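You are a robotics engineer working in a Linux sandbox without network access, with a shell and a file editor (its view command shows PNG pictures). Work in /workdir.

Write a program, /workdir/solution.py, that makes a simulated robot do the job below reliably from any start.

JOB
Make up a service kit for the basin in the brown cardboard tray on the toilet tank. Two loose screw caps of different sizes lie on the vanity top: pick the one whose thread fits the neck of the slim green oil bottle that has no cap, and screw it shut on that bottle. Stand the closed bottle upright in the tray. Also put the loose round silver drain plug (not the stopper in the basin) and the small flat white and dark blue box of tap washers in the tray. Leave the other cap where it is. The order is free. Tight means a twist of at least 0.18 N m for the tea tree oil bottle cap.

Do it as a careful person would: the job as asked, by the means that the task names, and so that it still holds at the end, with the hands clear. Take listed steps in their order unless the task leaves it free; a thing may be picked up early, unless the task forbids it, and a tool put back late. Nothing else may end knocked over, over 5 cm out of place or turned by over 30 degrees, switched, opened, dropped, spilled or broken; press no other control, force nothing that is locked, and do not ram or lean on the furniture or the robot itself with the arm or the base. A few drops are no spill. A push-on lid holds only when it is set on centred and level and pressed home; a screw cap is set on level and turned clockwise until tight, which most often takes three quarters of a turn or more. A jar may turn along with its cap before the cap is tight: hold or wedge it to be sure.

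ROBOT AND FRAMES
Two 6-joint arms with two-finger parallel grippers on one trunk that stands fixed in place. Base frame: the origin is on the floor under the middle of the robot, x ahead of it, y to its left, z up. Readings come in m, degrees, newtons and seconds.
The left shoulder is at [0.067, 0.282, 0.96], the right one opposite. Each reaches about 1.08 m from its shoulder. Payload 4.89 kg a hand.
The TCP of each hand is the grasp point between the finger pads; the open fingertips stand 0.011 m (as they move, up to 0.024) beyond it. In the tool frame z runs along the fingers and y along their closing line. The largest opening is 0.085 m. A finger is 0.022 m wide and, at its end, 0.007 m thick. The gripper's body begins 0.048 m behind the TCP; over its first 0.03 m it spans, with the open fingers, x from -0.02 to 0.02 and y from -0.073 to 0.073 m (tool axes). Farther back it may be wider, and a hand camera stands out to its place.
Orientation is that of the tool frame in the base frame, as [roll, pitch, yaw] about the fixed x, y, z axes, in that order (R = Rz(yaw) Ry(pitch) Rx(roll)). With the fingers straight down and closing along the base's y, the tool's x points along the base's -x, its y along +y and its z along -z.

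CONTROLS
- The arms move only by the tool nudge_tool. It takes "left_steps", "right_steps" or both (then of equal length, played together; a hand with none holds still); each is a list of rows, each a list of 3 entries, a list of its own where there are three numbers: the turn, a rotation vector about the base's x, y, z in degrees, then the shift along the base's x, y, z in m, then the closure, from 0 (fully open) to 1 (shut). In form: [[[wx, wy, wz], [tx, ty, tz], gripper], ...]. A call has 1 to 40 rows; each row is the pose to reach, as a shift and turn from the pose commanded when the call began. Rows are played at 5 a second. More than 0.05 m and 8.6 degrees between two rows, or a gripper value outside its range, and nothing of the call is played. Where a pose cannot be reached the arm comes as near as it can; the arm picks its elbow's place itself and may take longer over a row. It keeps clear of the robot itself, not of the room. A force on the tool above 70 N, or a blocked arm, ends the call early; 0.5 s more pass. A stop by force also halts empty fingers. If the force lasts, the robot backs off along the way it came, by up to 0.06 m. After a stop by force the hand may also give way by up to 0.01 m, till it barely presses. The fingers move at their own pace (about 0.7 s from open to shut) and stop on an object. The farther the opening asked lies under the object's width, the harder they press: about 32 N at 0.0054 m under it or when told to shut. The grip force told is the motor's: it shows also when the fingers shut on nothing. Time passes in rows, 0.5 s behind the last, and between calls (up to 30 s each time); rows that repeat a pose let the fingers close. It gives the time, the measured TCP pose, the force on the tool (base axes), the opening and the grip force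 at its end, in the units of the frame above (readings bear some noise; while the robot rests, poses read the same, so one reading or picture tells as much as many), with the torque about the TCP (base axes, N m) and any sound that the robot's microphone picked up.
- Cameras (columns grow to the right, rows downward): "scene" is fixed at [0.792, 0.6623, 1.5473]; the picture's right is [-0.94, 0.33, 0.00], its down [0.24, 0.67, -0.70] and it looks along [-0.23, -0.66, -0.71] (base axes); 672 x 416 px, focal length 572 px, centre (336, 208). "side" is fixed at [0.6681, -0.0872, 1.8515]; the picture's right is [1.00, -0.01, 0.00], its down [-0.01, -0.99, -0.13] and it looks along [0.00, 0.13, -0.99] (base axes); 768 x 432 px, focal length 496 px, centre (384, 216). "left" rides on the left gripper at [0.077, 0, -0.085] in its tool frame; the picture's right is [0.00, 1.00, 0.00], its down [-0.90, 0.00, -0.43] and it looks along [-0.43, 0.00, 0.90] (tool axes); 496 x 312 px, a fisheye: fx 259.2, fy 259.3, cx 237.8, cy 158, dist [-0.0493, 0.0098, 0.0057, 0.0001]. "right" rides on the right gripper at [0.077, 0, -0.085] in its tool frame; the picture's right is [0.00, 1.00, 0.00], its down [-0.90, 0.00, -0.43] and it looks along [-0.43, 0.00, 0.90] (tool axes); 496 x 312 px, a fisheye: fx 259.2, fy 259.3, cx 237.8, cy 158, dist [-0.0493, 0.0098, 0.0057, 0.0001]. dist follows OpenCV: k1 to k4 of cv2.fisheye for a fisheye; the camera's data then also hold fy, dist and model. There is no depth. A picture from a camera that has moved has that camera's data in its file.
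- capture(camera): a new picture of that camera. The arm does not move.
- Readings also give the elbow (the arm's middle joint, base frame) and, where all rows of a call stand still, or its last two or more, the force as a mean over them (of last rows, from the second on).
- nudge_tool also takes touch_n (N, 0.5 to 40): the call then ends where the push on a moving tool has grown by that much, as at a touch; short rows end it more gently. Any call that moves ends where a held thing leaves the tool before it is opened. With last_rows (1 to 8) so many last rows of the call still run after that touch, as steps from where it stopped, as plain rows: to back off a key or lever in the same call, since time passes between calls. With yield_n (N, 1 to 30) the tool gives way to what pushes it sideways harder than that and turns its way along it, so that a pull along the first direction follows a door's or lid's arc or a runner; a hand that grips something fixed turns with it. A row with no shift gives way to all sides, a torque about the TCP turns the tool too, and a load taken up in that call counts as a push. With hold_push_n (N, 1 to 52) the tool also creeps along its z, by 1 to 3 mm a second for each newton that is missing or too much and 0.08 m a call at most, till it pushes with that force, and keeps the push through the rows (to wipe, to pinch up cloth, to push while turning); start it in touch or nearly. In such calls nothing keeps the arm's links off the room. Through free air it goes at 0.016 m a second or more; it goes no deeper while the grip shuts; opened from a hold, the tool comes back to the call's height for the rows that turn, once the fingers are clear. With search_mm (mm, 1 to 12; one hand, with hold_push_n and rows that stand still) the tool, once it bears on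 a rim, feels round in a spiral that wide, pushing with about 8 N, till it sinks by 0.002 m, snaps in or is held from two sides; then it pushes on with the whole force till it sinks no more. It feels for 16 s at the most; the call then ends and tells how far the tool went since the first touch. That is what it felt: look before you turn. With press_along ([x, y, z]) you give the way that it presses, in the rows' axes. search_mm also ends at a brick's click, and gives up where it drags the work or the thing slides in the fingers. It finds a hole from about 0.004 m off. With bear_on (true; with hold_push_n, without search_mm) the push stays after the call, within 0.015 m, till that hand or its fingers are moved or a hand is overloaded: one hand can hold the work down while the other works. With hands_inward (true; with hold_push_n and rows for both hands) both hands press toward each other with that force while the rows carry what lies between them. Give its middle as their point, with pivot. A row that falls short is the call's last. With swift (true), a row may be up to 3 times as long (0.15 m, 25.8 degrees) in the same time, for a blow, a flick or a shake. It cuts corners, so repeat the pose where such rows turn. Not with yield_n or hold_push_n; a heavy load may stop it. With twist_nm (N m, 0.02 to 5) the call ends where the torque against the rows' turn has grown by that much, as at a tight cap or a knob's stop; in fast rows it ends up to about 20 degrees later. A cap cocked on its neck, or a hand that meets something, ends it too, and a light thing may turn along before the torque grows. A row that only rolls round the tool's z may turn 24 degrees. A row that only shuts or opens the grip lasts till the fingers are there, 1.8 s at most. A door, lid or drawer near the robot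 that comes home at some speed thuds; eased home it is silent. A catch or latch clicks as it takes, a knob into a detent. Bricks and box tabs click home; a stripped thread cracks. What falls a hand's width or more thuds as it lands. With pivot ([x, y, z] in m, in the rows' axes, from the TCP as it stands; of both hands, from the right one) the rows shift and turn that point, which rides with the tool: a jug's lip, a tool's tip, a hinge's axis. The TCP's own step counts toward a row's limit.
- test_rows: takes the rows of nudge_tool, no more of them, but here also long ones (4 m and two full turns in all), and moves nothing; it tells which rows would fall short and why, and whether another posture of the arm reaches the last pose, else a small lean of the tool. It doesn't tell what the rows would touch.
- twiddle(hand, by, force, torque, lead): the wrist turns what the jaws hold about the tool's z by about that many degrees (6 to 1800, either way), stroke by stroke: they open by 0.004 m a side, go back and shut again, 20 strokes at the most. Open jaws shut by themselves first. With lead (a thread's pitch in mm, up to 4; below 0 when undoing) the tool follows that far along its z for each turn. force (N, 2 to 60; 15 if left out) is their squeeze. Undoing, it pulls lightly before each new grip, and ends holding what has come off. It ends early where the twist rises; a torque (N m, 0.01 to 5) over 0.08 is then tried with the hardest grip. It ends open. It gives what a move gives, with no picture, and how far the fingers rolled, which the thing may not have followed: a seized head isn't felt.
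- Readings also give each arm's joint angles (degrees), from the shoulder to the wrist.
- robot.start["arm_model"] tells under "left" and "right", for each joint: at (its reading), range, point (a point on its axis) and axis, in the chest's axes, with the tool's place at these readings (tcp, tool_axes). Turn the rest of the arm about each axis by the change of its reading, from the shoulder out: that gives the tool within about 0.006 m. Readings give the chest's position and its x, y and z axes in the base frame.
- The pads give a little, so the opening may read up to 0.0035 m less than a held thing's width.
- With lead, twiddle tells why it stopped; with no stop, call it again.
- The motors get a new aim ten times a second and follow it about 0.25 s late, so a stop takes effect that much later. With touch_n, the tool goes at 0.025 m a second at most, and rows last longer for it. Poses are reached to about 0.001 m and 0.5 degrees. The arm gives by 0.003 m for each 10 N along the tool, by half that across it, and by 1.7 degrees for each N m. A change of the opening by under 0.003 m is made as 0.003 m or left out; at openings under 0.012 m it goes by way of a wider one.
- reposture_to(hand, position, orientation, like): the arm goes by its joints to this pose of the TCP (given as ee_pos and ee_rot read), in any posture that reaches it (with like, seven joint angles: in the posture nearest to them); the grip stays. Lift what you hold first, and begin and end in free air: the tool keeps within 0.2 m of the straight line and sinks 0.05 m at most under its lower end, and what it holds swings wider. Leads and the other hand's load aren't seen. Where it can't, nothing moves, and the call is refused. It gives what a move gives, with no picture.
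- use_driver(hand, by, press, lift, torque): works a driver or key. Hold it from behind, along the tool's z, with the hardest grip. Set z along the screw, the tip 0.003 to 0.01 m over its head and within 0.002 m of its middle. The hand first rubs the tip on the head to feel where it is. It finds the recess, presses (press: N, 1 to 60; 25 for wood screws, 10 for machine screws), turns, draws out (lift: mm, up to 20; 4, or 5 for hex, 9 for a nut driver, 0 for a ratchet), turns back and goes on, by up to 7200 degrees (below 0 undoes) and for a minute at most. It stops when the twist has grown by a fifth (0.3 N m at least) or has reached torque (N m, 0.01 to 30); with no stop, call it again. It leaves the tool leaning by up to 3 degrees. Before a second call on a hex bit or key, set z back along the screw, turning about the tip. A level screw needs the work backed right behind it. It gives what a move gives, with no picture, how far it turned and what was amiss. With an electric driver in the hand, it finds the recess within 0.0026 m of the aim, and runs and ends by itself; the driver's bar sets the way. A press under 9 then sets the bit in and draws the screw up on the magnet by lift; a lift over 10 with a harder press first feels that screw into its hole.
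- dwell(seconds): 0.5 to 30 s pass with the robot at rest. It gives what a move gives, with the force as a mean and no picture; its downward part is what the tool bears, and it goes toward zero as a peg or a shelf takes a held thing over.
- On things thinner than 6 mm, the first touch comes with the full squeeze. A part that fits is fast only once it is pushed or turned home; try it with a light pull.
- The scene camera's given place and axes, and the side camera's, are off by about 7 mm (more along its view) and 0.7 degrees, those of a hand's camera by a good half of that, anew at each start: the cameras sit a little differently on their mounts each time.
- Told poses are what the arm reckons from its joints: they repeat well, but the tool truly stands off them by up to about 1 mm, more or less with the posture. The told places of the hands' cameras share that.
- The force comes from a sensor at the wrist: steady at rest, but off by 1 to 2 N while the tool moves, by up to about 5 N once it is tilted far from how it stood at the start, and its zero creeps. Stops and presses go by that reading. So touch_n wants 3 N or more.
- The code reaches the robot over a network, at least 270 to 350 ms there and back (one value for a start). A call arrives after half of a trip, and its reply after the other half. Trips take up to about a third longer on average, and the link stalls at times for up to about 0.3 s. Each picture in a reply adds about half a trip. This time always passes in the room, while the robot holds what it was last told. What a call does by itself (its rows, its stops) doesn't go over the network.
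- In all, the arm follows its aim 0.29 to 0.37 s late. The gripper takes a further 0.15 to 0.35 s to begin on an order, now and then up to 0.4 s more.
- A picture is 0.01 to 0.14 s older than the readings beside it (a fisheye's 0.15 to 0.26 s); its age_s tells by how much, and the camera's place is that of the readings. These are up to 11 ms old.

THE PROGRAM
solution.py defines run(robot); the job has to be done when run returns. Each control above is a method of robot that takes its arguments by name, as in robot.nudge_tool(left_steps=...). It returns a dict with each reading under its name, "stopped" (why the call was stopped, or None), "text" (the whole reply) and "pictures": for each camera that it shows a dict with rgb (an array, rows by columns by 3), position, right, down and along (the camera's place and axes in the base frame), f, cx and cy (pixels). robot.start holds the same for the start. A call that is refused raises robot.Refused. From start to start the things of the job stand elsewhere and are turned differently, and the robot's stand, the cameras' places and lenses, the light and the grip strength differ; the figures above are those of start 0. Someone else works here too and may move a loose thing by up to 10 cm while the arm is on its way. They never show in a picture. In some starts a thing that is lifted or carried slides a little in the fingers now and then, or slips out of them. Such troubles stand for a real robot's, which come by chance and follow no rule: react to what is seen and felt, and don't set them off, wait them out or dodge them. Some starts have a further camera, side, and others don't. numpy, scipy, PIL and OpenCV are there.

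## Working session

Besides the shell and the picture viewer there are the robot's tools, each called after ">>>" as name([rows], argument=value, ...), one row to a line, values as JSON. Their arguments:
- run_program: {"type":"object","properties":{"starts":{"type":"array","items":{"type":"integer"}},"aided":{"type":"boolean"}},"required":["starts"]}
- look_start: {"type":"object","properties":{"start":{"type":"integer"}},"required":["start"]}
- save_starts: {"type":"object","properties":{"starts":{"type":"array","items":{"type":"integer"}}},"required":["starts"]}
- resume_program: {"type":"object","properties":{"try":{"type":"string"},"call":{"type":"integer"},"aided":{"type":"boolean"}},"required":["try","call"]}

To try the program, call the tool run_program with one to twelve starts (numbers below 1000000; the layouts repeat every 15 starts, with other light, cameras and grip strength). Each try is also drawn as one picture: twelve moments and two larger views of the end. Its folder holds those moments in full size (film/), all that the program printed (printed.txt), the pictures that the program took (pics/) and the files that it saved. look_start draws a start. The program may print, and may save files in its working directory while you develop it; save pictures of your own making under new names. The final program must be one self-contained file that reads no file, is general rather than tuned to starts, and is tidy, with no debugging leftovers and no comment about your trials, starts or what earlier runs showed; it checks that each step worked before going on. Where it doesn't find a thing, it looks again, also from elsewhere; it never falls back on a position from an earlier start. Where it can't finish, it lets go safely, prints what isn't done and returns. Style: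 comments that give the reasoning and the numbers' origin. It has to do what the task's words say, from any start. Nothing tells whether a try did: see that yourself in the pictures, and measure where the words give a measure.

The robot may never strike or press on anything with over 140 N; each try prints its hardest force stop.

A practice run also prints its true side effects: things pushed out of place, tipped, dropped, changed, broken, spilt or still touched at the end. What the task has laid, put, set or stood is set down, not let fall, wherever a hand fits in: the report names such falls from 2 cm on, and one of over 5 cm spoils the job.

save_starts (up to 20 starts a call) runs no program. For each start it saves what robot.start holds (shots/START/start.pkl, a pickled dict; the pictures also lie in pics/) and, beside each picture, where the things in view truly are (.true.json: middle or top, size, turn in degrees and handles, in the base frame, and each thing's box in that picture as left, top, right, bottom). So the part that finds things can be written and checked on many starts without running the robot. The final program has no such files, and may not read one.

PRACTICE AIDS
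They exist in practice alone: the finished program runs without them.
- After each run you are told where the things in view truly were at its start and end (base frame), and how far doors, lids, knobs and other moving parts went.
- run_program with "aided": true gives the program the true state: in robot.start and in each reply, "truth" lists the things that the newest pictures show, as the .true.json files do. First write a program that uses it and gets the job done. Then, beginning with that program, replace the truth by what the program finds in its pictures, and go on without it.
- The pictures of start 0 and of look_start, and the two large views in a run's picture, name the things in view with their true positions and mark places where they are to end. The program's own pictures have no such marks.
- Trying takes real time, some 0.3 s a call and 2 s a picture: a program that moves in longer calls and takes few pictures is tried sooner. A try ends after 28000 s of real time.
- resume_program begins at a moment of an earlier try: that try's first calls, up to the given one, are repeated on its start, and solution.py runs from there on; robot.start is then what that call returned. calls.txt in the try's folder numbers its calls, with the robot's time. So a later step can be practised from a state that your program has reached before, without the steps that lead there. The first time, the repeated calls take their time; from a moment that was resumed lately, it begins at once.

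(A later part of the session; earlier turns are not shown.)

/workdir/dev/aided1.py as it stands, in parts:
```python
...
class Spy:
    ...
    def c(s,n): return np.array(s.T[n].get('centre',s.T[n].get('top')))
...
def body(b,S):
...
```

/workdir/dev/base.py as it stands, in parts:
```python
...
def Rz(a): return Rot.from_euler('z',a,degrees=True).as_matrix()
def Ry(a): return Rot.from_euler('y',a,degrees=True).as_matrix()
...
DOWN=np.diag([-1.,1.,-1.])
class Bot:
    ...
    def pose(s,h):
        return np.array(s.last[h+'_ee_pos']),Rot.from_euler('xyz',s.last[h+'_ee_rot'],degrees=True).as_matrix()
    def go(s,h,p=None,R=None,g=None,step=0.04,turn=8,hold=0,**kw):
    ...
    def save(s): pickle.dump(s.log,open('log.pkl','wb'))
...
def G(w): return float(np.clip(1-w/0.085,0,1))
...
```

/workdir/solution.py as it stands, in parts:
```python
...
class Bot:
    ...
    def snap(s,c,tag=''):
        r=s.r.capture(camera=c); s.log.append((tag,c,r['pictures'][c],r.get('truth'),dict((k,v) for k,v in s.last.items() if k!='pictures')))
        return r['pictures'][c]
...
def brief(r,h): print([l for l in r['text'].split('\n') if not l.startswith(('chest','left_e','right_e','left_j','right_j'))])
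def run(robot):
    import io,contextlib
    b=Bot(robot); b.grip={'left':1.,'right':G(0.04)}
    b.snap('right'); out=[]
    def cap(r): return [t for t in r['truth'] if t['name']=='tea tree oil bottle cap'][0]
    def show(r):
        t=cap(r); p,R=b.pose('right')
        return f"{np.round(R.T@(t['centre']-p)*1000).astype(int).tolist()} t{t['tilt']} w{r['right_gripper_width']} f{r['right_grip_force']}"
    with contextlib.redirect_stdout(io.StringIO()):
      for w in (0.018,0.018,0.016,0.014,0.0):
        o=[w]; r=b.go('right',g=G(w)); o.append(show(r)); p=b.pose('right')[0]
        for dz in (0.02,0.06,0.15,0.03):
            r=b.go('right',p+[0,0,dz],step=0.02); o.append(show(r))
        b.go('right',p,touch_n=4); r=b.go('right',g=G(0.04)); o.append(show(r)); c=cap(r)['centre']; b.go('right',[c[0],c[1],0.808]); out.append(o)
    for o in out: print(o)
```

>>> resume_program(try="007_start7", call=70, aided=true)

```text
start 7: the program crashed; ended at 189 s after 38 calls; force stops 0; side effects: tea tree oil bottle/cap tipped; tea tree oil bottle/cap on the floor; tea tree oil bottle is still touched; picture: runs/009_start7/film.png
truly, at the start (base frame, m): tea tree oil bottle middle [0.508, 0.18, 0.794], turned -90.0 degrees; plug middle [0.577, 0.253, 0.793], turned -75.0 degrees; bulb tray top [0.875, -0.2, 0.723], turned -90.0 degrees; tap washer box middle [0.765, 0.18, 0.792], turned -90.0 degrees; mouthwash bottle cap middle [0.46, 0.24, 0.79], turned -90.0 degrees; tea tree oil bottle cap middle [0.48, 0.15, 0.79], turned -90.0 degrees; nail remover bottle cap middle [0.856, 0.181, 0.906], turned -90.0 degrees; face wash tube middle [0.863, 0.242, 0.869], turned -98.0 degrees; soap dispenser pump middle [0.919, 0.358, 0.925], slid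 to -0.0 (shut 0.0, open 0.014); serum bottle cap middle [0.887, 0.178, 0.947], turned -90.0 degrees; nail remover bottle middle [0.856, 0.181, 0.847], turned -90.0 degrees; body mist can cap middle [0.926, 0.255, 1.011], turned -110.0 degrees; basin cold tap middle [0.882, 0.472, 0.847], turned to 0.0 degrees (shut 0.0, open 80.0); body mist can middle [0.926, 0.255, 0.893], turned -110.0 degrees; serum bottle middle [0.887, 0.178, 0.87], turned -90.0 degrees; body mist can button middle [0.928, 0.212, 1.009], slid to -0.0 (shut 0.0, open 0.003)
truly, at the end (base frame, m): tea tree oil bottle middle [0.583, 0.216, 0.853], turned -41.0 degrees; plug middle [0.875, -0.28, 0.737], turned -79.0 degrees; bulb tray top [0.875, -0.2, 0.723], turned -90.0 degrees; tap washer box middle [0.878, -0.13, 0.736], turned -90.0 degrees; mouthwash bottle cap middle [0.46, 0.24, 0.79], turned -90.0 degrees; nail remover bottle cap middle [0.856, 0.181, 0.906], turned -90.0 degrees; nail remover bottle middle [0.856, 0.181, 0.847], turned -90.0 degrees; face wash tube middle [0.863, 0.242, 0.869], turned -98.0 degrees; face wash tube flip lid middle [0.863, 0.242, 0.787], turned to -0.0 degrees (shut 0.0, open 150.0); serum bottle middle [0.887, 0.178, 0.87], turned -90.0 degrees; argan oil bottle middle [0.866, 0.092, 0.872], turned -90.0 degrees; serum bottle cap middle [0.887, 0.178, 0.947], turned -90.0 degrees; argan oil bottle cap middle [0.866, 0.092, 0.941], turned -90.0 degrees; toiletry basket middle [0.899, 0.171, 0.839], turned -88.0 degrees; body mist can middle [0.928, 0.212, 0.892], turned -110.0 degrees; body mist can middle [0.926, 0.255, 0.893], turned -110.0 degrees
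truly, parts that move: soap dispenser pump slides from 0 (shut) to 14 (open) mm: -0 at the start, -0 to -0 on the way, -0 at the end; basin cold tap turns from 0 (shut) to 80 (open) degrees: 0 at the start, 0 to 0 on the way, 0 at the end; body mist can button slides from 0 (shut) to 3 (open) mm: -0 at the start, -0 to -0 on the way, -0 at the end; right tip-out tray turns from 0 (shut) to 42 (open) degrees: -0 at the start, -0 to -0 on the way, -0 at the end; basin stopper slides from 0 (shut) to 10 (open) mm: 0 at the start, 0 to 0 on the way, 0 at the end; flush lever turns from 0 (shut) to 35 (open) degrees: -0 at the start, -0 to -0 on the way, -0 at the end; face wash tube flip lid turns from 0 (shut) to 150 (open) degrees: -0 at the start, -0 to -0 on the way, -0 at the end
Traceback (most recent call last):
  File "solution.py", line 46, in run
    r=b.go('right',p+[0,0,dz],step=0.02); o.append(show(r))
                                                   ~~~~^^^
  File "solution.py", line 40, in show
    t=cap(r); p,R=b.pose('right')
  File "solution.py", line 38, in cap
    def cap(r): return [t for t in r['truth'] if t['name']=='tea tree oil bottle cap'][0]
                       ~~~~~~~~~~~~~~~~~~~~~~~~~~~~~~~~~~~~~~~~~~~~~~~~~~~~~~~~~~~~~~~^^^
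IndexError: list index out of range
```

```bash
cd /workdir; python3 - <<'E'
s=open('solution.py').read()
s=s.replace("def run(robot):\n    import io,contextlib","def run(robot):\n    out=[]\n    try: body(robot,out)\n    except IndexError: pass\n    open('out.txt','w').write('\\n'.join(map(str,out)))\ndef body(robot,out):\n    import io,contextlib").replace("b.snap('right'); out=[]","b.snap('right')").replace("o=[w];","o=[w]; out.append(o);").replace("; out.append(o)\n","\n").replace("    for o in out: print(o)\n","")
s=s.replace("f{r['right_grip_force']}\"","f{r['right_grip_force']} {(r['stopped'] or '')[30:60]}\"")
open('solution.py','w').write(s)
E
```

```text
(no output)
```

>>> resume_program(try="007_start7", call=70, aided=true)

```text
start 7: the program ran to its end; ended at 198 s after 41 calls; force stops 3, the hardest at 200 N; side effects: tea tree oil bottle/cap tipped; argan oil bottle tipped; serum bottle was pushed out of place; black basket was pushed out of place; aloe gel bottle was pushed out of place; nail remover bottle was pushed out of place; picture: runs/010_start7/film.png
truly, at the start (base frame, m): tea tree oil bottle middle [0.508, 0.18, 0.794], turned -90.0 degrees; plug middle [0.577, 0.253, 0.793], turned -75.0 degrees; bulb tray top [0.875, -0.2, 0.723], turned -90.0 degrees; tap washer box middle [0.765, 0.18, 0.792], turned -90.0 degrees; mouthwash bottle cap middle [0.46, 0.24, 0.79], turned -90.0 degrees; tea tree oil bottle cap middle [0.48, 0.15, 0.79], turned -90.0 degrees; nail remover bottle cap middle [0.856, 0.181, 0.906], turned -90.0 degrees; face wash tube middle [0.863, 0.242, 0.869], turned -98.0 degrees; soap dispenser pump middle [0.919, 0.358, 0.925], slid to -0.0 (shut 0.0, open 0.014); serum bottle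 cap middle [0.887, 0.178, 0.947], turned -90.0 degrees; nail remover bottle middle [0.856, 0.181, 0.847], turned -90.0 degrees; body mist can cap middle [0.926, 0.255, 1.011], turned -110.0 degrees; basin cold tap middle [0.882, 0.472, 0.847], turned to 0.0 degrees (shut 0.0, open 80.0); body mist can middle [0.926, 0.255, 0.893], turned -110.0 degrees; serum bottle middle [0.887, 0.178, 0.87], turned -90.0 degrees; body mist can button middle [0.928, 0.212, 1.009], slid to -0.0 (shut 0.0, open 0.003)
truly, at the end (base frame, m): tea tree oil bottle middle [0.605, 0.221, 0.854], turned -37.0 degrees; plug middle [0.875, -0.28, 0.737], turned -79.0 degrees; bulb tray top [0.875, -0.2, 0.723], turned -90.0 degrees; tap washer box middle [0.878, -0.13, 0.736], turned -90.0 degrees; tea tree oil bottle cap middle [0.832, 0.149, 0.79], turned -145.0 degrees; toiletry basket middle [0.906, 0.192, 0.857], turned -89.0 degrees; nail remover bottle middle [0.897, 0.221, 0.867], turned -82.0 degrees; argan oil bottle middle [0.913, 0.13, 0.878], turned 119.0 degrees; serum bottle middle [0.935, 0.219, 0.882], turned -76.0 degrees; face wash tube middle [0.912, 0.282, 0.881], turned -91.0 degrees; hair oil bottle middle [0.953, 0.191, 0.904], turned -155.0 degrees; nail remover bottle cap middle [0.922, 0.236, 0.917], turned -82.0 degrees; aloe gel bottle middle [0.931, 0.094, 0.9], turned -77.0 degrees; micellar water bottle middle [0.956, 0.145, 0.893], turned -42.0 degrees; mouthwash bottle cap middle [0.46, 0.24, 0.79], turned -90.0 degrees; body mist can middle [0.945, 0.256, 0.9], turned -73.0 degrees
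truly, parts that move: soap dispenser pump slides from 0 (shut) to 14 (open) mm: -0 at the start, -0 to -0 on the way, -0 at the end; basin cold tap turns from 0 (shut) to 80 (open) degrees: 0 at the start, 0 to 0 on the way, 0 at the end; body mist can button slides from 0 (shut) to 3 (open) mm: -0 at the start, -0 to -0 on the way, -0 at the end; face wash tube flip lid turns from 0 (shut) to 150 (open) degrees: -0 at the start, -0 to -0 on the way, -0 at the end
```

```bash
cd /workdir; cat runs/010_start7/out.txt
```

```text
[0.018, '[-1, 0, 18] t0 w0.0196 f38.0 ', '[0, 0, 18] t0 w0.0196 f44.1 ', '[-1, -1, 18] t0 w0.0196 f43.8 ', '[0, -1, 18] t0 w0.0196 f43.5 ', '[0, 0, 18] t0 w0.0196 f43.6 ', '[-1, 0, 18] t0 w0.0401 f0.0 ']
[0.018, '[1, 0, 18] t0 w0.0196 f43.5 ', '[1, 0, 18] t0 w0.0196 f43.7 ', '[0, 0, 18] t0 w0.0196 f43.8 ', '[1, 0, 18] t0 w0.0196 f44.2 ', '[4, -204, 52] t87 w0.0184 f0.1  the held thing left the tool;', '[4, -203, 20] t87 w0.0405 f0.1 ']
[0.016, '[13, -75, 24] t87 w0.0156 f0.0 ', '[13, -73, 43] t87 w0.0156 f0.2 ', '[13, -70, 83] t87 w0.0156 f0.0 ', '[12, -62, 173] t87 w0.0156 f0.0 ', '[13, -73, 53] t87 w0.0156 f0.2 ', '[13, -75, 25] t87 w0.0405 f0.0 ']
[0.014, '[11, -128, 28] t180 w0.0144 f0.1 ', '[11, -126, 48] t180 w0.0144 f0.0 ', '[12, -123, 89] t180 w0.0144 f0.0 ', '[11, -114, 178] t180 w0.0144 f0.0 ', '[10, -124, 58] t180 w0.0144 f0.0 ', '[11, -128, 28] t180 w0.0405 f0.0 ']
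[0.0, '[8, -52, 22] t180 w0.0 f30.8 ', '[8, -50, 43] t180 w0.0 f31.0 ', '[8, -48, 81] t180 w0.0 f31.0 ', '[7, -41, 153] t180 w0.0 f30.7 ', '[9, -50, 52] t180 w0.0 f30.9 ', '[8, -52, 22] t180 w0.0395 f0.0 ']
```

```bash
cd /workdir; cat dev/base.py > solution.py; cat >> solution.py <<'E'
def run(robot):
    out=[]
    try: body(robot,out)
    except IndexError: pass
    open('out.txt','w').write('\n'.join(map(str,out)))
def body(robot,out):
    import io,contextlib
    b=Bot(robot); b.grip={'left':1.,'right':G(0.04)}
    b.snap('right')
    def cap(r): return [t for t in r['truth'] if t['name']=='tea tree oil bottle cap'][0]
    def loc(r):
        p,R=b.pose('right'); return R.T@(cap(r)['centre']-p)
    def show(r): return f"{np.round(loc(r)*1000).astype(int).tolist()}t{cap(r)['tilt']} w{r['right_gripper_width']*1000:.1f}"
    with contextlib.redirect_stdout(io.StringIO()):
      for k in range(12):
        o=[]; out.append(o); r=b.go('right',g=1); p=b.pose('right')[0]
        for dz in (0.15,0.02):
            r=b.go('right',p+[0,0,dz],step=0.02); o.append(show(r))
            if r['stopped']: return
        up=loc(r)[2]<0.008
        r=b.go('right',p-[0,0,0.008],touch_n=4); o.append(r['right_ee_pos'][2])
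        if up:
            r=b.go('right',b.pose('right')[0]+[0,0,0.002])
            for w in (0.008,0.013,0.017,0.021,0.025): r=b.go('right',g=G(w)); o.append(show(r))
        r=b.go('right',g=G(0.04)); o.append(show(r)); c=cap(r)['centre']
        if cap(r)['tilt']>5 or np.linalg.norm(c-p)>0.04: return
        b.go('right',[c[0],c[1],0.808])
E
```

```text
(no output)
```

>>> resume_program(try="007_start7", call=70, aided=true)

```text
start 7: the program ran to its end; ended at 251 s after 66 calls; force stops 0; side effects: tea tree oil bottle/cap tipped; tea tree oil bottle is still touched; picture: runs/011_start7/film.png
truly, at the start (base frame, m): tea tree oil bottle middle [0.508, 0.18, 0.794], turned -90.0 degrees; plug middle [0.577, 0.253, 0.793], turned -75.0 degrees; bulb tray top [0.875, -0.2, 0.723], turned -90.0 degrees; tap washer box middle [0.765, 0.18, 0.792], turned -90.0 degrees; mouthwash bottle cap middle [0.46, 0.24, 0.79], turned -90.0 degrees; tea tree oil bottle cap middle [0.48, 0.15, 0.79], turned -90.0 degrees; nail remover bottle cap middle [0.856, 0.181, 0.906], turned -90.0 degrees; face wash tube middle [0.863, 0.242, 0.869], turned -98.0 degrees; soap dispenser pump middle [0.919, 0.358, 0.925], slid to -0.0 (shut 0.0, open 0.014); serum bottle cap middle [0.887, 0.178, 0.947], turned -90.0 degrees; nail remover bottle middle [0.856, 0.181, 0.847], turned -90.0 degrees; body mist can cap middle [0.926, 0.255, 1.011], turned -110.0 degrees; basin cold tap middle [0.882, 0.472, 0.847], turned to 0.0 degrees (shut 0.0, open 80.0); body mist can middle [0.926, 0.255, 0.893], turned -110.0 degrees; serum bottle middle [0.887, 0.178, 0.87], turned -90.0 degrees; body mist can button middle [0.928, 0.212, 1.009], slid to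 -0.0 (shut 0.0, open 0.003)
truly, at the end (base frame, m): tea tree oil bottle middle [0.583, 0.216, 0.853], turned -41.0 degrees; plug middle [0.875, -0.28, 0.737], turned -79.0 degrees; bulb tray top [0.875, -0.2, 0.723], turned -90.0 degrees; tap washer box middle [0.878, -0.13, 0.736], turned -90.0 degrees; tea tree oil bottle cap middle [0.486, 0.144, 0.79], turned -90.0 degrees; mouthwash bottle cap middle [0.46, 0.24, 0.79], turned -90.0 degrees; nail remover bottle cap middle [0.856, 0.181, 0.906], turned -90.0 degrees; nail remover bottle middle [0.856, 0.181, 0.847], turned -90.0 degrees; face wash tube middle [0.863, 0.242, 0.869], turned -98.0 degrees; serum bottle middle [0.887, 0.178, 0.87], turned -90.0 degrees; argan oil bottle middle [0.866, 0.092, 0.872], turned -90.0 degrees; serum bottle cap middle [0.887, 0.178, 0.947], turned -90.0 degrees; argan oil bottle cap middle [0.866, 0.092, 0.941], turned -90.0 degrees; toiletry basket middle [0.899, 0.171, 0.839], turned -88.0 degrees; body mist can middle [0.928, 0.212, 0.892], turned -110.0 degrees; body mist can middle [0.926, 0.255, 0.893], turned -110.0 degrees
truly, parts that move: soap dispenser pump slides from 0 (shut) to 14 (open) mm: -0 at the start, -0 to -0 on the way, -0 at the end; basin cold tap turns from 0 (shut) to 80 (open) degrees: 0 at the start, 0 to 0 on the way, 0 at the end; body mist can button slides from 0 (shut) to 3 (open) mm: -0 at the start, -0 to -0 on the way, -0 at the end; face wash tube flip lid turns from 0 (shut) to 150 (open) degrees: -0 at the start, -0 to -0 on the way, -0 at the end
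```

```bash
cd /workdir; cat runs/011_start7/out.txt
```

```text
['[0, 0, 18]t0 w19.6', '[0, 0, 18]t0 w19.6', 0.8079, '[0, -1, 18]t0 w40.1']
['[0, -1, 18]t0 w19.6', '[1, -1, 18]t0 w19.6', 0.8082, '[0, -1, 18]t0 w40.1']
['[0, 0, 18]t0 w19.6', '[1, -1, 18]t0 w19.6', 0.8081, '[0, 0, 18]t0 w40.1']
['[0, -1, 18]t0 w19.6', '[1, -1, 18]t0 w19.6', 0.808, '[0, 0, 18]t0 w40.1']
['[0, -1, 18]t0 w19.6', '[0, 0, 18]t0 w19.6', 0.8078, '[0, -1, 18]t0 w40.1']
['[0, 0, 18]t0 w19.6', '[0, -1, 18]t0 w19.6', 0.8077, '[1, 0, 18]t0 w40.1']
['[0, 0, 18]t0 w19.6', '[0, 0, 18]t0 w19.6', 0.8063, '[0, -1, 16]t0 w40.1']
['[0, -1, 18]t0 w19.6', '[0, 0, 18]t0 w19.6', 0.8079, '[0, -1, 18]t0 w40.1']
['[0, -1, 18]t0 w19.6', '[0, 0, 18]t0 w19.6', 0.8078, '[-1, 0, 18]t0 w40.1']
['[1, 0, 18]t0 w19.6', '[1, 0, -10]t0 w18.4', 0.8018, '[0, 0, -28]t1 w17.7', '[0, 0, -28]t1 w17.7', '[9, 0, 13]t91 w19.9', '[7, 0, 14]t87 w21.3', '[7, 0, 14]t87 w25.3', '[7, 0, 14]t87 w40.5']
```

```bash
cd /workdir; cat dev/base.py > solution.py; cat >> solution.py <<'E'
def run(robot):
    import io,contextlib
    out=[]; b=Bot(robot); b.grip={'left':1.,'right':G(0.04)}; o=io.StringIO()
    try:
        with contextlib.redirect_stdout(o): body(b,robot,out)
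    finally: b.save(); open('out.txt','w').write('\n'.join(map(str,out))+'\n'+o.getvalue())
def body(b,robot,out):
    def cap():
        t=[t for t in b.log[-1][3] if t['name']=='tea tree oil bottle cap'][0]; out.append((b.log[-1][0],t['centre'],t['yaw'],t['tilt'])); return np.array(t['centre']),t
    b.snap('right','s'); c,t=cap(); Z=np.array([0,0,1.])
    RR=Rz(90)@DOWN
    b.go('right',c+0.05*Z,RR)
    def looks(tag):
        b.go('right',c+0.045*Z-0.077*RR[:,0]*0.5,RR); b.snap('right',tag+'top')
        b.go('right',c+0.045*Z,RR); b.snap('right',tag+'A')
        b.go('right',c+0.045*Z,Rz(90)@Ry(-20)@DOWN); b.snap('right',tag+'A20')
    looks('side')
    for k in range(2):
        R1=Rz(90)@Ry(-33)@DOWN; R2=Rz(90)@Ry(42)@DOWN
        b.go('right',c+0.004*Z-0.06*R1[:,2],R1); b.go('right',c+0.006*Z-0.016*R1[:,2],R1,touch_n=5); b.go('right',g=1); b.snap('right','g'); cap()
        p=b.pose('right')[0]; b.go('right',p+0.02*Z); b.go('right',c+0.026*Z-0.016*R2[:,2],R2); b.go('right',c-0.016*R2[:,2]-0.005*Z,R2,touch_n=4); b.snap('right','d'); cap()
        b.go('right',g=G(0.04)); b.go('right',b.pose('right')[0]+0.04*Z); b.snap('right','r'); c,t=cap()
        if abs(c[1]-0.15)>0.05 or abs(c[0]-0.48)>0.05: return
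        looks(f'k{k}')
E
```

```text
(no output)
```

>>> resume_program(try="011_start7", call=66, aided=true)

```text
start 7: the program ran to its end; ended at 173 s after 42 calls; force stops 0; side effects: tea tree oil bottle is still touched; picture: runs/012_start7/film.png
truly, at the start (base frame, m): tea tree oil bottle middle [0.508, 0.18, 0.794], turned -90.0 degrees; plug middle [0.577, 0.253, 0.793], turned -75.0 degrees; bulb tray top [0.875, -0.2, 0.723], turned -90.0 degrees; tap washer box middle [0.765, 0.18, 0.792], turned -90.0 degrees; mouthwash bottle cap middle [0.46, 0.24, 0.79], turned -90.0 degrees; tea tree oil bottle cap middle [0.48, 0.15, 0.79], turned -90.0 degrees; nail remover bottle cap middle [0.856, 0.181, 0.906], turned -90.0 degrees; face wash tube middle [0.863, 0.242, 0.869], turned -98.0 degrees; soap dispenser pump middle [0.919, 0.358, 0.925], slid to -0.0 (shut 0.0, open 0.014); serum bottle cap middle [0.887, 0.178, 0.947], turned -90.0 degrees; nail remover bottle middle [0.856, 0.181, 0.847], turned -90.0 degrees; body mist can cap middle [0.926, 0.255, 1.011], turned -110.0 degrees; basin cold tap middle [0.882, 0.472, 0.847], turned to 0.0 degrees (shut 0.0, open 80.0); body mist can middle [0.926, 0.255, 0.893], turned -110.0 degrees; serum bottle middle [0.887, 0.178, 0.87], turned -90.0 degrees; body mist can button middle [0.928, 0.212, 1.009], slid to -0.0 (shut 0.0, open 0.003)
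truly, at the end (base frame, m): tea tree oil bottle middle [0.583, 0.216, 0.853], turned -41.0 degrees; plug middle [0.875, -0.28, 0.737], turned -79.0 degrees; bulb tray top [0.875, -0.2, 0.723], turned -90.0 degrees; tap washer box middle [0.878, -0.13, 0.736], turned -90.0 degrees; tea tree oil bottle cap middle [0.476, 0.125, 0.79], turned -41.0 degrees; mouthwash bottle cap middle [0.46, 0.24, 0.79], turned -90.0 degrees; nail remover bottle cap middle [0.856, 0.181, 0.906], turned -90.0 degrees; nail remover bottle middle [0.856, 0.181, 0.847], turned -90.0 degrees; face wash tube middle [0.863, 0.242, 0.869], turned -98.0 degrees; right tip-out tray middle [0.457, 0.339, 0.649], turned to -0.0 degrees (shut 0.0, open 42.0); face wash tube flip lid middle [0.863, 0.242, 0.787], turned to -0.0 degrees (shut 0.0, open 150.0); serum bottle middle [0.887, 0.178, 0.87], turned -90.0 degrees; argan oil bottle middle [0.866, 0.092, 0.872], turned -90.0 degrees; serum bottle cap middle [0.887, 0.178, 0.947], turned -90.0 degrees; argan oil bottle cap middle [0.866, 0.092, 0.941], turned -90.0 degrees; toiletry basket middle [0.899, 0.171, 0.839], turned -88.0 degrees
truly, parts that move: soap dispenser pump slides from 0 (shut) to 14 (open) mm: -0 at the start, -0 to -0 on the way, -0 at the end; basin cold tap turns from 0 (shut) to 80 (open) degrees: 0 at the start, 0 to 0 on the way, 0 at the end; body mist can button slides from 0 (shut) to 3 (open) mm: -0 at the start, -0 to -0 on the way, -0 at the end; right tip-out tray turns from 0 (shut) to 42 (open) degrees: -0 at the start, -0 to -0 on the way, -0 at the end; basin stopper slides from 0 (shut) to 10 (open) mm: 0 at the start, 0 to 0 on the way, 0 at the end; flush lever turns from 0 (shut) to 35 (open) degrees: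 -0 at the start, -0 to -0 on the way, -0 at the end; face wash tube flip lid turns from 0 (shut) to 150 (open) degrees: -0 at the start, -0 to -0 on the way, -0 at the end
```

```bash
cd /workdir; ls; ls dev runs; cat dev/base.py; cat dev/aided1.py
```

```text
dev
pics
runs
shots
solution.py
start0
dev:
aided1.py
base.py
hist.py
kin.py
m_left.png
m_right.png
m_scene.png
m_side.png
mont.py
showlog.py
truth.py
v.png

runs:
002_start0
003_start0
004_start0
005_start0
006_start0
006_start10
006_start2
006_start3
007_start1
007_start11
007_start13
007_start2
007_start4
007_start5
007_start7
007_start8
008_start7
009_start7
010_start7
011_start7
012_start7
import numpy as np, cv2, pickle
from scipy.spatial.transform import Rotation as Rot
def Rz(a): return Rot.from_euler('z',a,degrees=True).as_matrix()
def Ry(a): return Rot.from_euler('y',a,degrees=True).as_matrix()
def Rx(a): return Rot.from_euler('x',a,degrees=True).as_matrix()
DOWN=np.diag([-1.,1.,-1.])
class Bot:
    def __init__(s,robot):
        s.r=robot; s.last=robot.start; s.grip={'left':0.,'right':0.}; s.log=[]
    def pose(s,h):
        return np.array(s.last[h+'_ee_pos']),Rot.from_euler('xyz',s.last[h+'_ee_rot'],degrees=True).as_matrix()
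    def go(s,h,p=None,R=None,g=None,step=0.04,turn=8,hold=0,**kw):
        p0,R0=s.pose(h)
        p=p0 if p is None else np.array(p,float); R=R0 if R is None else R
        if g is not None: s.grip[h]=g
        w=Rot.from_matrix(R@R0.T).as_rotvec(degrees=True); d=p-p0
        n=max(1,int(np.ceil(max(np.linalg.norm(d)/step,np.linalg.norm(w)/turn))))
        rows=[[list(map(float,w*k/n)),list(map(float,d*k/n)),float(s.grip[h])] for k in range(1,n+1)]
        rows+= [rows[-1]]*hold
        s.last=s.r.nudge_tool(**{h+'_steps':rows},**kw)
        p1,R1=s.pose(h)
        print(h[0],np.round(p,4),'at',p1,'re',round(float(Rot.from_matrix(R@R1.T).magnitude()*57.3),2),s.last['stopped'],'F',s.last[h+'_wrist_force'],'w',s.last[h+'_gripper_width'],s.last[h+'_grip_force'])
        return s.last
    def snap(s,c,tag=''):
        r=s.r.capture(camera=c); s.log.append((tag,c,r['pictures'][c],r.get('truth'),dict((k,v) for k,v in s.last.items() if k!='pictures')))
        return r['pictures'][c]
    def save(s): pickle.dump(s.log,open('log.pkl','wb'))
    def tr(s,c,tag=''):
        s.snap(c,tag)
        for t in s.log[-1][3]:
            if any(k in t['name'] for k in('tea','plug','washer')): print('   T',tag,t['name'],t.get('centre'),t.get('yaw'),t.get('tilt'),t.get('foot_top_z'),{k:v for k,v in t.items() if k not in('name','centre','yaw','tilt','foot_top_z','box','size')})
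def G(w): return float(np.clip(1-w/0.085,0,1))
def brief(r,h): print([l for l in r['text'].split('\n') if not l.startswith(('chest','left_e','right_e','left_j','right_j'))])
import numpy as np, cv2, pickle
from scipy.spatial.transform import Rotation as Rot
def Rz(a): return Rot.from_euler('z',a,degrees=True).as_matrix()
def Ry(a): return Rot.from_euler('y',a,degrees=True).as_matrix()
def Rx(a): return Rot.from_euler('x',a,degrees=True).as_matrix()
DOWN=np.diag([-1.,1.,-1.])
class Bot:
    def __init__(s,robot):
        s.r=robot; s.last=robot.start; s.grip={'left':0.,'right':0.}; s.log=[]
    def pose(s,h):
        return np.array(s.last[h+'_ee_pos']),Rot.from_euler('xyz',s.last[h+'_ee_rot'],degrees=True).as_matrix()
    def go(s,h,p=None,R=None,g=None,step=0.04,turn=8,hold=0,**kw):
        p0,R0=s.pose(h)
        p=p0 if p is None else np.array(p,float); R=R0 if R is None else R
        if g is not None: s.grip[h]=g
        w=Rot.from_matrix(R@R0.T).as_rotvec(degrees=True); d=p-p0
        n=max(1,int(np.ceil(max(np.linalg.norm(d)/step,np.linalg.norm(w)/turn))))
        rows=[[list(map(float,w*k/n)),list(map(float,d*k/n)),float(s.grip[h])] for k in range(1,n+1)]
        rows+= [rows[-1]]*hold
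        s.last=s.r.nudge_tool(**{h+'_steps':rows},**kw)
        p1,R1=s.pose(h)
        print(h[0],np.round(p,4),'at',p1,'re',round(float(Rot.from_matrix(R@R1.T).magnitude()*57.3),2),s.last['stopped'],'F',s.last[h+'_wrist_force'],'w',s.last[h+'_gripper_width'],s.last[h+'_grip_force'])
        return s.last
    def snap(s,c,tag=''):
        r=s.r.capture(camera=c); s.log.append((tag,c,r['pictures'][c],r.get('truth'),dict((k,v) for k,v in s.last.items() if k!='pictures')))
        return r['pictures'][c]
    def save(s): pickle.dump(s.log,open('log.pkl','wb'))
    def tr(s,c,tag=''):
        s.snap(c,tag)
        for t in s.log[-1][3]:
            if any(k in t['name'] for k in('tea','plug','washer')): print('   T',tag,t['name'],t.get('centre'),t.get('yaw'),t.get('tilt'),t.get('foot_top_z'),{k:v for k,v in t.items() if k not in('name','centre','yaw','tilt','foot_top_z','box','size')})
def G(w): return float(np.clip(1-w/0.085,0,1))
def brief(r,h): print([l for l in r['text'].split('\n') if not l.startswith(('chest','left_e','right_e','left_j','right_j'))])
NAMES={'tea tree oil bottle':'bot','tea tree oil bottle cap':'cap','plug':'plug','tap washer box':'box','bulb tray':'tray','mouthwash bottle cap':'wcap'}
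class Spy:
    def __init__(s,r): s._r=r; s.start=r.start; s.T={}; s.hist=[]; s.upd(r.start,'start')
    def upd(s,x,n):
        cur={NAMES[t['name']]:t for t in x.get('truth',[]) if t['name'] in NAMES}; s.T.update(cur)
        s.hist.append((n,cur,{k:v for k,v in x.items() if k not in('pictures','truth')}))
    def __getattr__(s,n):
        def f(**k):
            x=getattr(s._r,n)(**k); s.upd(x,n); return x
        return f
    def c(s,n): return np.array(s.T[n].get('centre',s.T[n].get('top')))
def run(robot):
    import io,contextlib
    robot=Spy(robot); b=Bot(robot); o=io.StringIO()
    try:
        with contextlib.redirect_stdout(o): body(b,robot)
    finally:
        b.save(); pickle.dump(robot.hist,open('hist.pkl','wb')); open('out.txt','w').write(o.getvalue())
def body(b,S):
    off=S.c('tray')-[0.875,-0.2,0.723]
    b.go('left',[0.50,0.20,1.05],DOWN); b.snap('left','survey')
    b.go('left',off+[0.44,0.20,0.88],DOWN,g=0); b.snap('left','cal0')
    b.go('left',off+[0.52,0.24,0.87],Rz(-120)@DOWN,g=G(0.04)); b.snap('left','cal1')
    b.go('left',[0.50,0.47,1.05],DOWN,g=0)
    b.go('right',[0.76,-0.2,0.97],DOWN); b.snap('right','tray')
    b.go('right',[0.55,0.12,1.0],Rz(20)@DOWN); b.snap('right','rsurvey')
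    # plug
    for k in range(3):
        c=S.c('plug'); R=Rz(20)@DOWN
        b.go('right',[c[0],c[1],0.88],R,g=0); b.snap('right','plug')
        c=S.c('plug'); b.go('right',[c[0],c[1],0.85],R,g=G(0.04)); b.snap('right','plug2')
        c=S.c('plug'); b.go('right',[c[0],c[1],0.84],R); b.go('right',[c[0],c[1],0.817],R,touch_n=6); b.go('right',g=1); b.snap('right','pluggrip')
        r=b.go('right',[c[0],c[1],0.86],R,step=0.02)
        if r['right_gripper_width']<0.005: continue
        t=S.c('tray')
        for p in (off+[0.72,0.12,0.86],[t[0]-0.02,t[1]+0.08,0.86],[t[0],t[1]-0.08,0.83]):
            r=b.go('right',p,R,step=0.03)
            if r['stopped']: break
        b.snap('right','plugover')
        if r['stopped']: b.go('right',g=0); continue
        b.go('right',[t[0],t[1]-0.08,0.775],R); b.go('right',[t[0],t[1]-0.08,0.75],R,touch_n=4); b.go('right',g=G(0.04)); b.go('right',[t[0],t[1]-0.08,0.88],R); b.snap('right','plugdone'); break
    for k in range(3):
        c=S.c('box'); y=S.T['box']['yaw']; y=(y+180)%180-180
        R=Rz(y+90)@Ry(-11)@Rx(18)@Rz(-90)@DOWN
        b.go('right',off+[0.70,0.0,0.93],R,g=0)
        b.go('right',c+[0,0,0.008]-0.09*R[:,2],R); b.snap('right','box')
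        c=S.c('box'); b.go('right',c+[0,0,0.008]-0.05*R[:,2],R,g=G(0.078)); b.snap('right','box2')
        c=S.c('box'); b.go('right',c+[0,0,0.008]-0.035*R[:,2],R); b.go('right',c+[-0.002,0,0.014],R,touch_n=6); b.go('right',g=G(0.06)); b.snap('right','boxgrip')
        r=b.go('right',c+[-0.035,0,0.07],R,step=0.02); b.snap('right','boxlift')
        if r['right_gripper_width']<0.062: continue
        t=S.c('tray'); R2=Rz(-90)@Rx(18)@Rz(-90)@DOWN; R2=Ry(-11)@Rx(18)@Rz(-90)@DOWN
        for p in (off+[0.72,0.08,0.86],off+[0.74,-0.02,0.86],[t[0],t[1]+0.07,0.83]):
            r=b.go('right',p,R2,step=0.03)
            if r['stopped']: break
        b.snap('right','boxover')
        if r['stopped']: b.go('right',g=0); continue
        b.go('right',[t[0],t[1]+0.07,0.77],R2); b.go('right',[t[0],t[1]+0.07,0.735],R2,touch_n=4); b.go('right',g=G(0.075)); b.go('right',[t[0],t[1]+0.05,0.88],R2); b.snap('right','boxdone'); break
    b.go('right',[0.6,-0.1,1.0],DOWN,g=0)
    for k in range(3):
        b.go('left',[0.50,0.20,1.0],DOWN,g=0); b.snap('left','survey2')
        def bp():
            a=S.T['bot']['yaw']+90; R=Rz(a)@DOWN; c=S.c('bot')-0.004*R[:,0]; return c,R
        c,R=bp(); b.go('left',[c[0],c[1],0.87],R,g=G(0.045)); b.snap('left','bot')
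        c,R=bp(); b.go('left',[c[0],c[1],0.84],R); b.snap('left','bot2')
        c,R=bp(); b.go('left',[c[0],c[1],0.8055],R,touch_n=6); b.go('left',g=1); b.snap('left','botgrip')
        r=b.go('left',[c[0],c[1],0.885],R,step=0.02)
        if r['left_gripper_width']<0.02: continue
        RL=Rz(65)@Ry(90)@DOWN; t=S.c('tray'); W=np.array([t[0]-0.29,t[1]+0.42,0.875])
        r=b.go('left',W+[0,0,0.01],RL); r=b.go('left',W,RL); b.snap('left','erect')
        if r['left_gripper_width']<0.02: b.go('left',[0.5,0.2,1.0],DOWN); continue
        break
    for k in range(3):
        c=S.c('cap'); RR=Rz(90)@DOWN
        b.go('right',[c[0],c[1]-0.03,0.97],RR,g=0); b.snap('right','cap0')
        c=S.c('cap'); b.go('right',[c[0],c[1],0.86],RR,g=G(0.04)); b.snap('right','cap')
        c=S.c('cap'); b.go('right',[c[0],c[1],0.835],RR); b.snap('right','cap2')
        c=S.c('cap'); b.go('right',[c[0],c[1],0.808],RR,touch_n=6); b.go('right',g=1); b.snap('right','capgrip')
        r=b.go('right',[c[0],c[1],0.99],RR,step=0.025); b.snap('right','caplift')
        if r['right_gripper_width']>0.015: break
    n=S.c('bot')+[0,0,0.0725]
    for a in (65,155):
        RR=Rz(a)@DOWN
        b.go('right',n+[0,0,0.04],RR); b.snap('right','over'); b.snap('left','over')
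    d=S.c('bot')-S.c('cap'); p=b.pose('right')[0]+[d[0],d[1],0]
    p=p+[0.002,-0.001,-0.005]
    b.go('right',p,RR); b.go('right',p-[0,0,0.035],RR,touch_n=4,step=0.003); b.snap('left','touch')
    r=b.last=S.nudge_tool(right_steps=[[[0,0,0],[0,0,0],1]]*2,hold_push_n=8,search_mm=6); brief(r,'right'); print('SEARCH',r['right_ee_pos'],S.c('cap')-S.c('bot'),S.T['bot']['tilt'],S.T['cap']['tilt']); b.snap('left','search')
    for k in range(3):
        r=b.last=S.nudge_tool(right_steps=[[[0,0,-7.5*i],[0,0,0],1] for i in range(1,41)],hold_push_n=5,twist_nm=0.15); print('TURN',r['stopped'],r['right_wrist_torque'],r['right_ee_rot'],S.c('cap')-S.c('bot'),S.T['bot']['yaw'],S.T['cap']['yaw'])
        if r['stopped']: break
        b.go('right',g=G(0.03)); p=b.pose('right')[0]; b.go('right',p,Rz(150)@b.pose('right')[1],turn=20); b.go('right',p,RR,turn=20); b.go('right',g=1)
    b.snap('left','tight'); b.snap('right','tight')
    b.go('left',g=G(0.07)); p,R=b.pose('left'); b.go('left',p-0.06*R[:,2],R); b.snap('left','hang')
    p,R=b.pose('right'); b.go('right',p,DOWN); b.snap('left','hang'); b.snap('right','hang')
    t=S.c('tray')
    for p in (off+[0.72,0.12,0.97],[t[0]-0.02,t[1]+0.08,0.96],[t[0],t[1]-0.008,0.93]): r=b.go('right',p,DOWN,step=0.03)
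    b.snap('right','botover')
    b.go('right',[t[0],t[1]-0.008,0.895],DOWN); b.go('right',[t[0],t[1]-0.008,0.865],DOWN,touch_n=4); b.snap('right','botdown'); b.go('right',g=G(0.05)); b.go('right',[t[0],t[1]-0.008,0.93],DOWN); b.snap('right','botdone')
    b.go('right',[t[0]-0.1,t[1],0.97],DOWN,g=0); b.snap('right','final')
```

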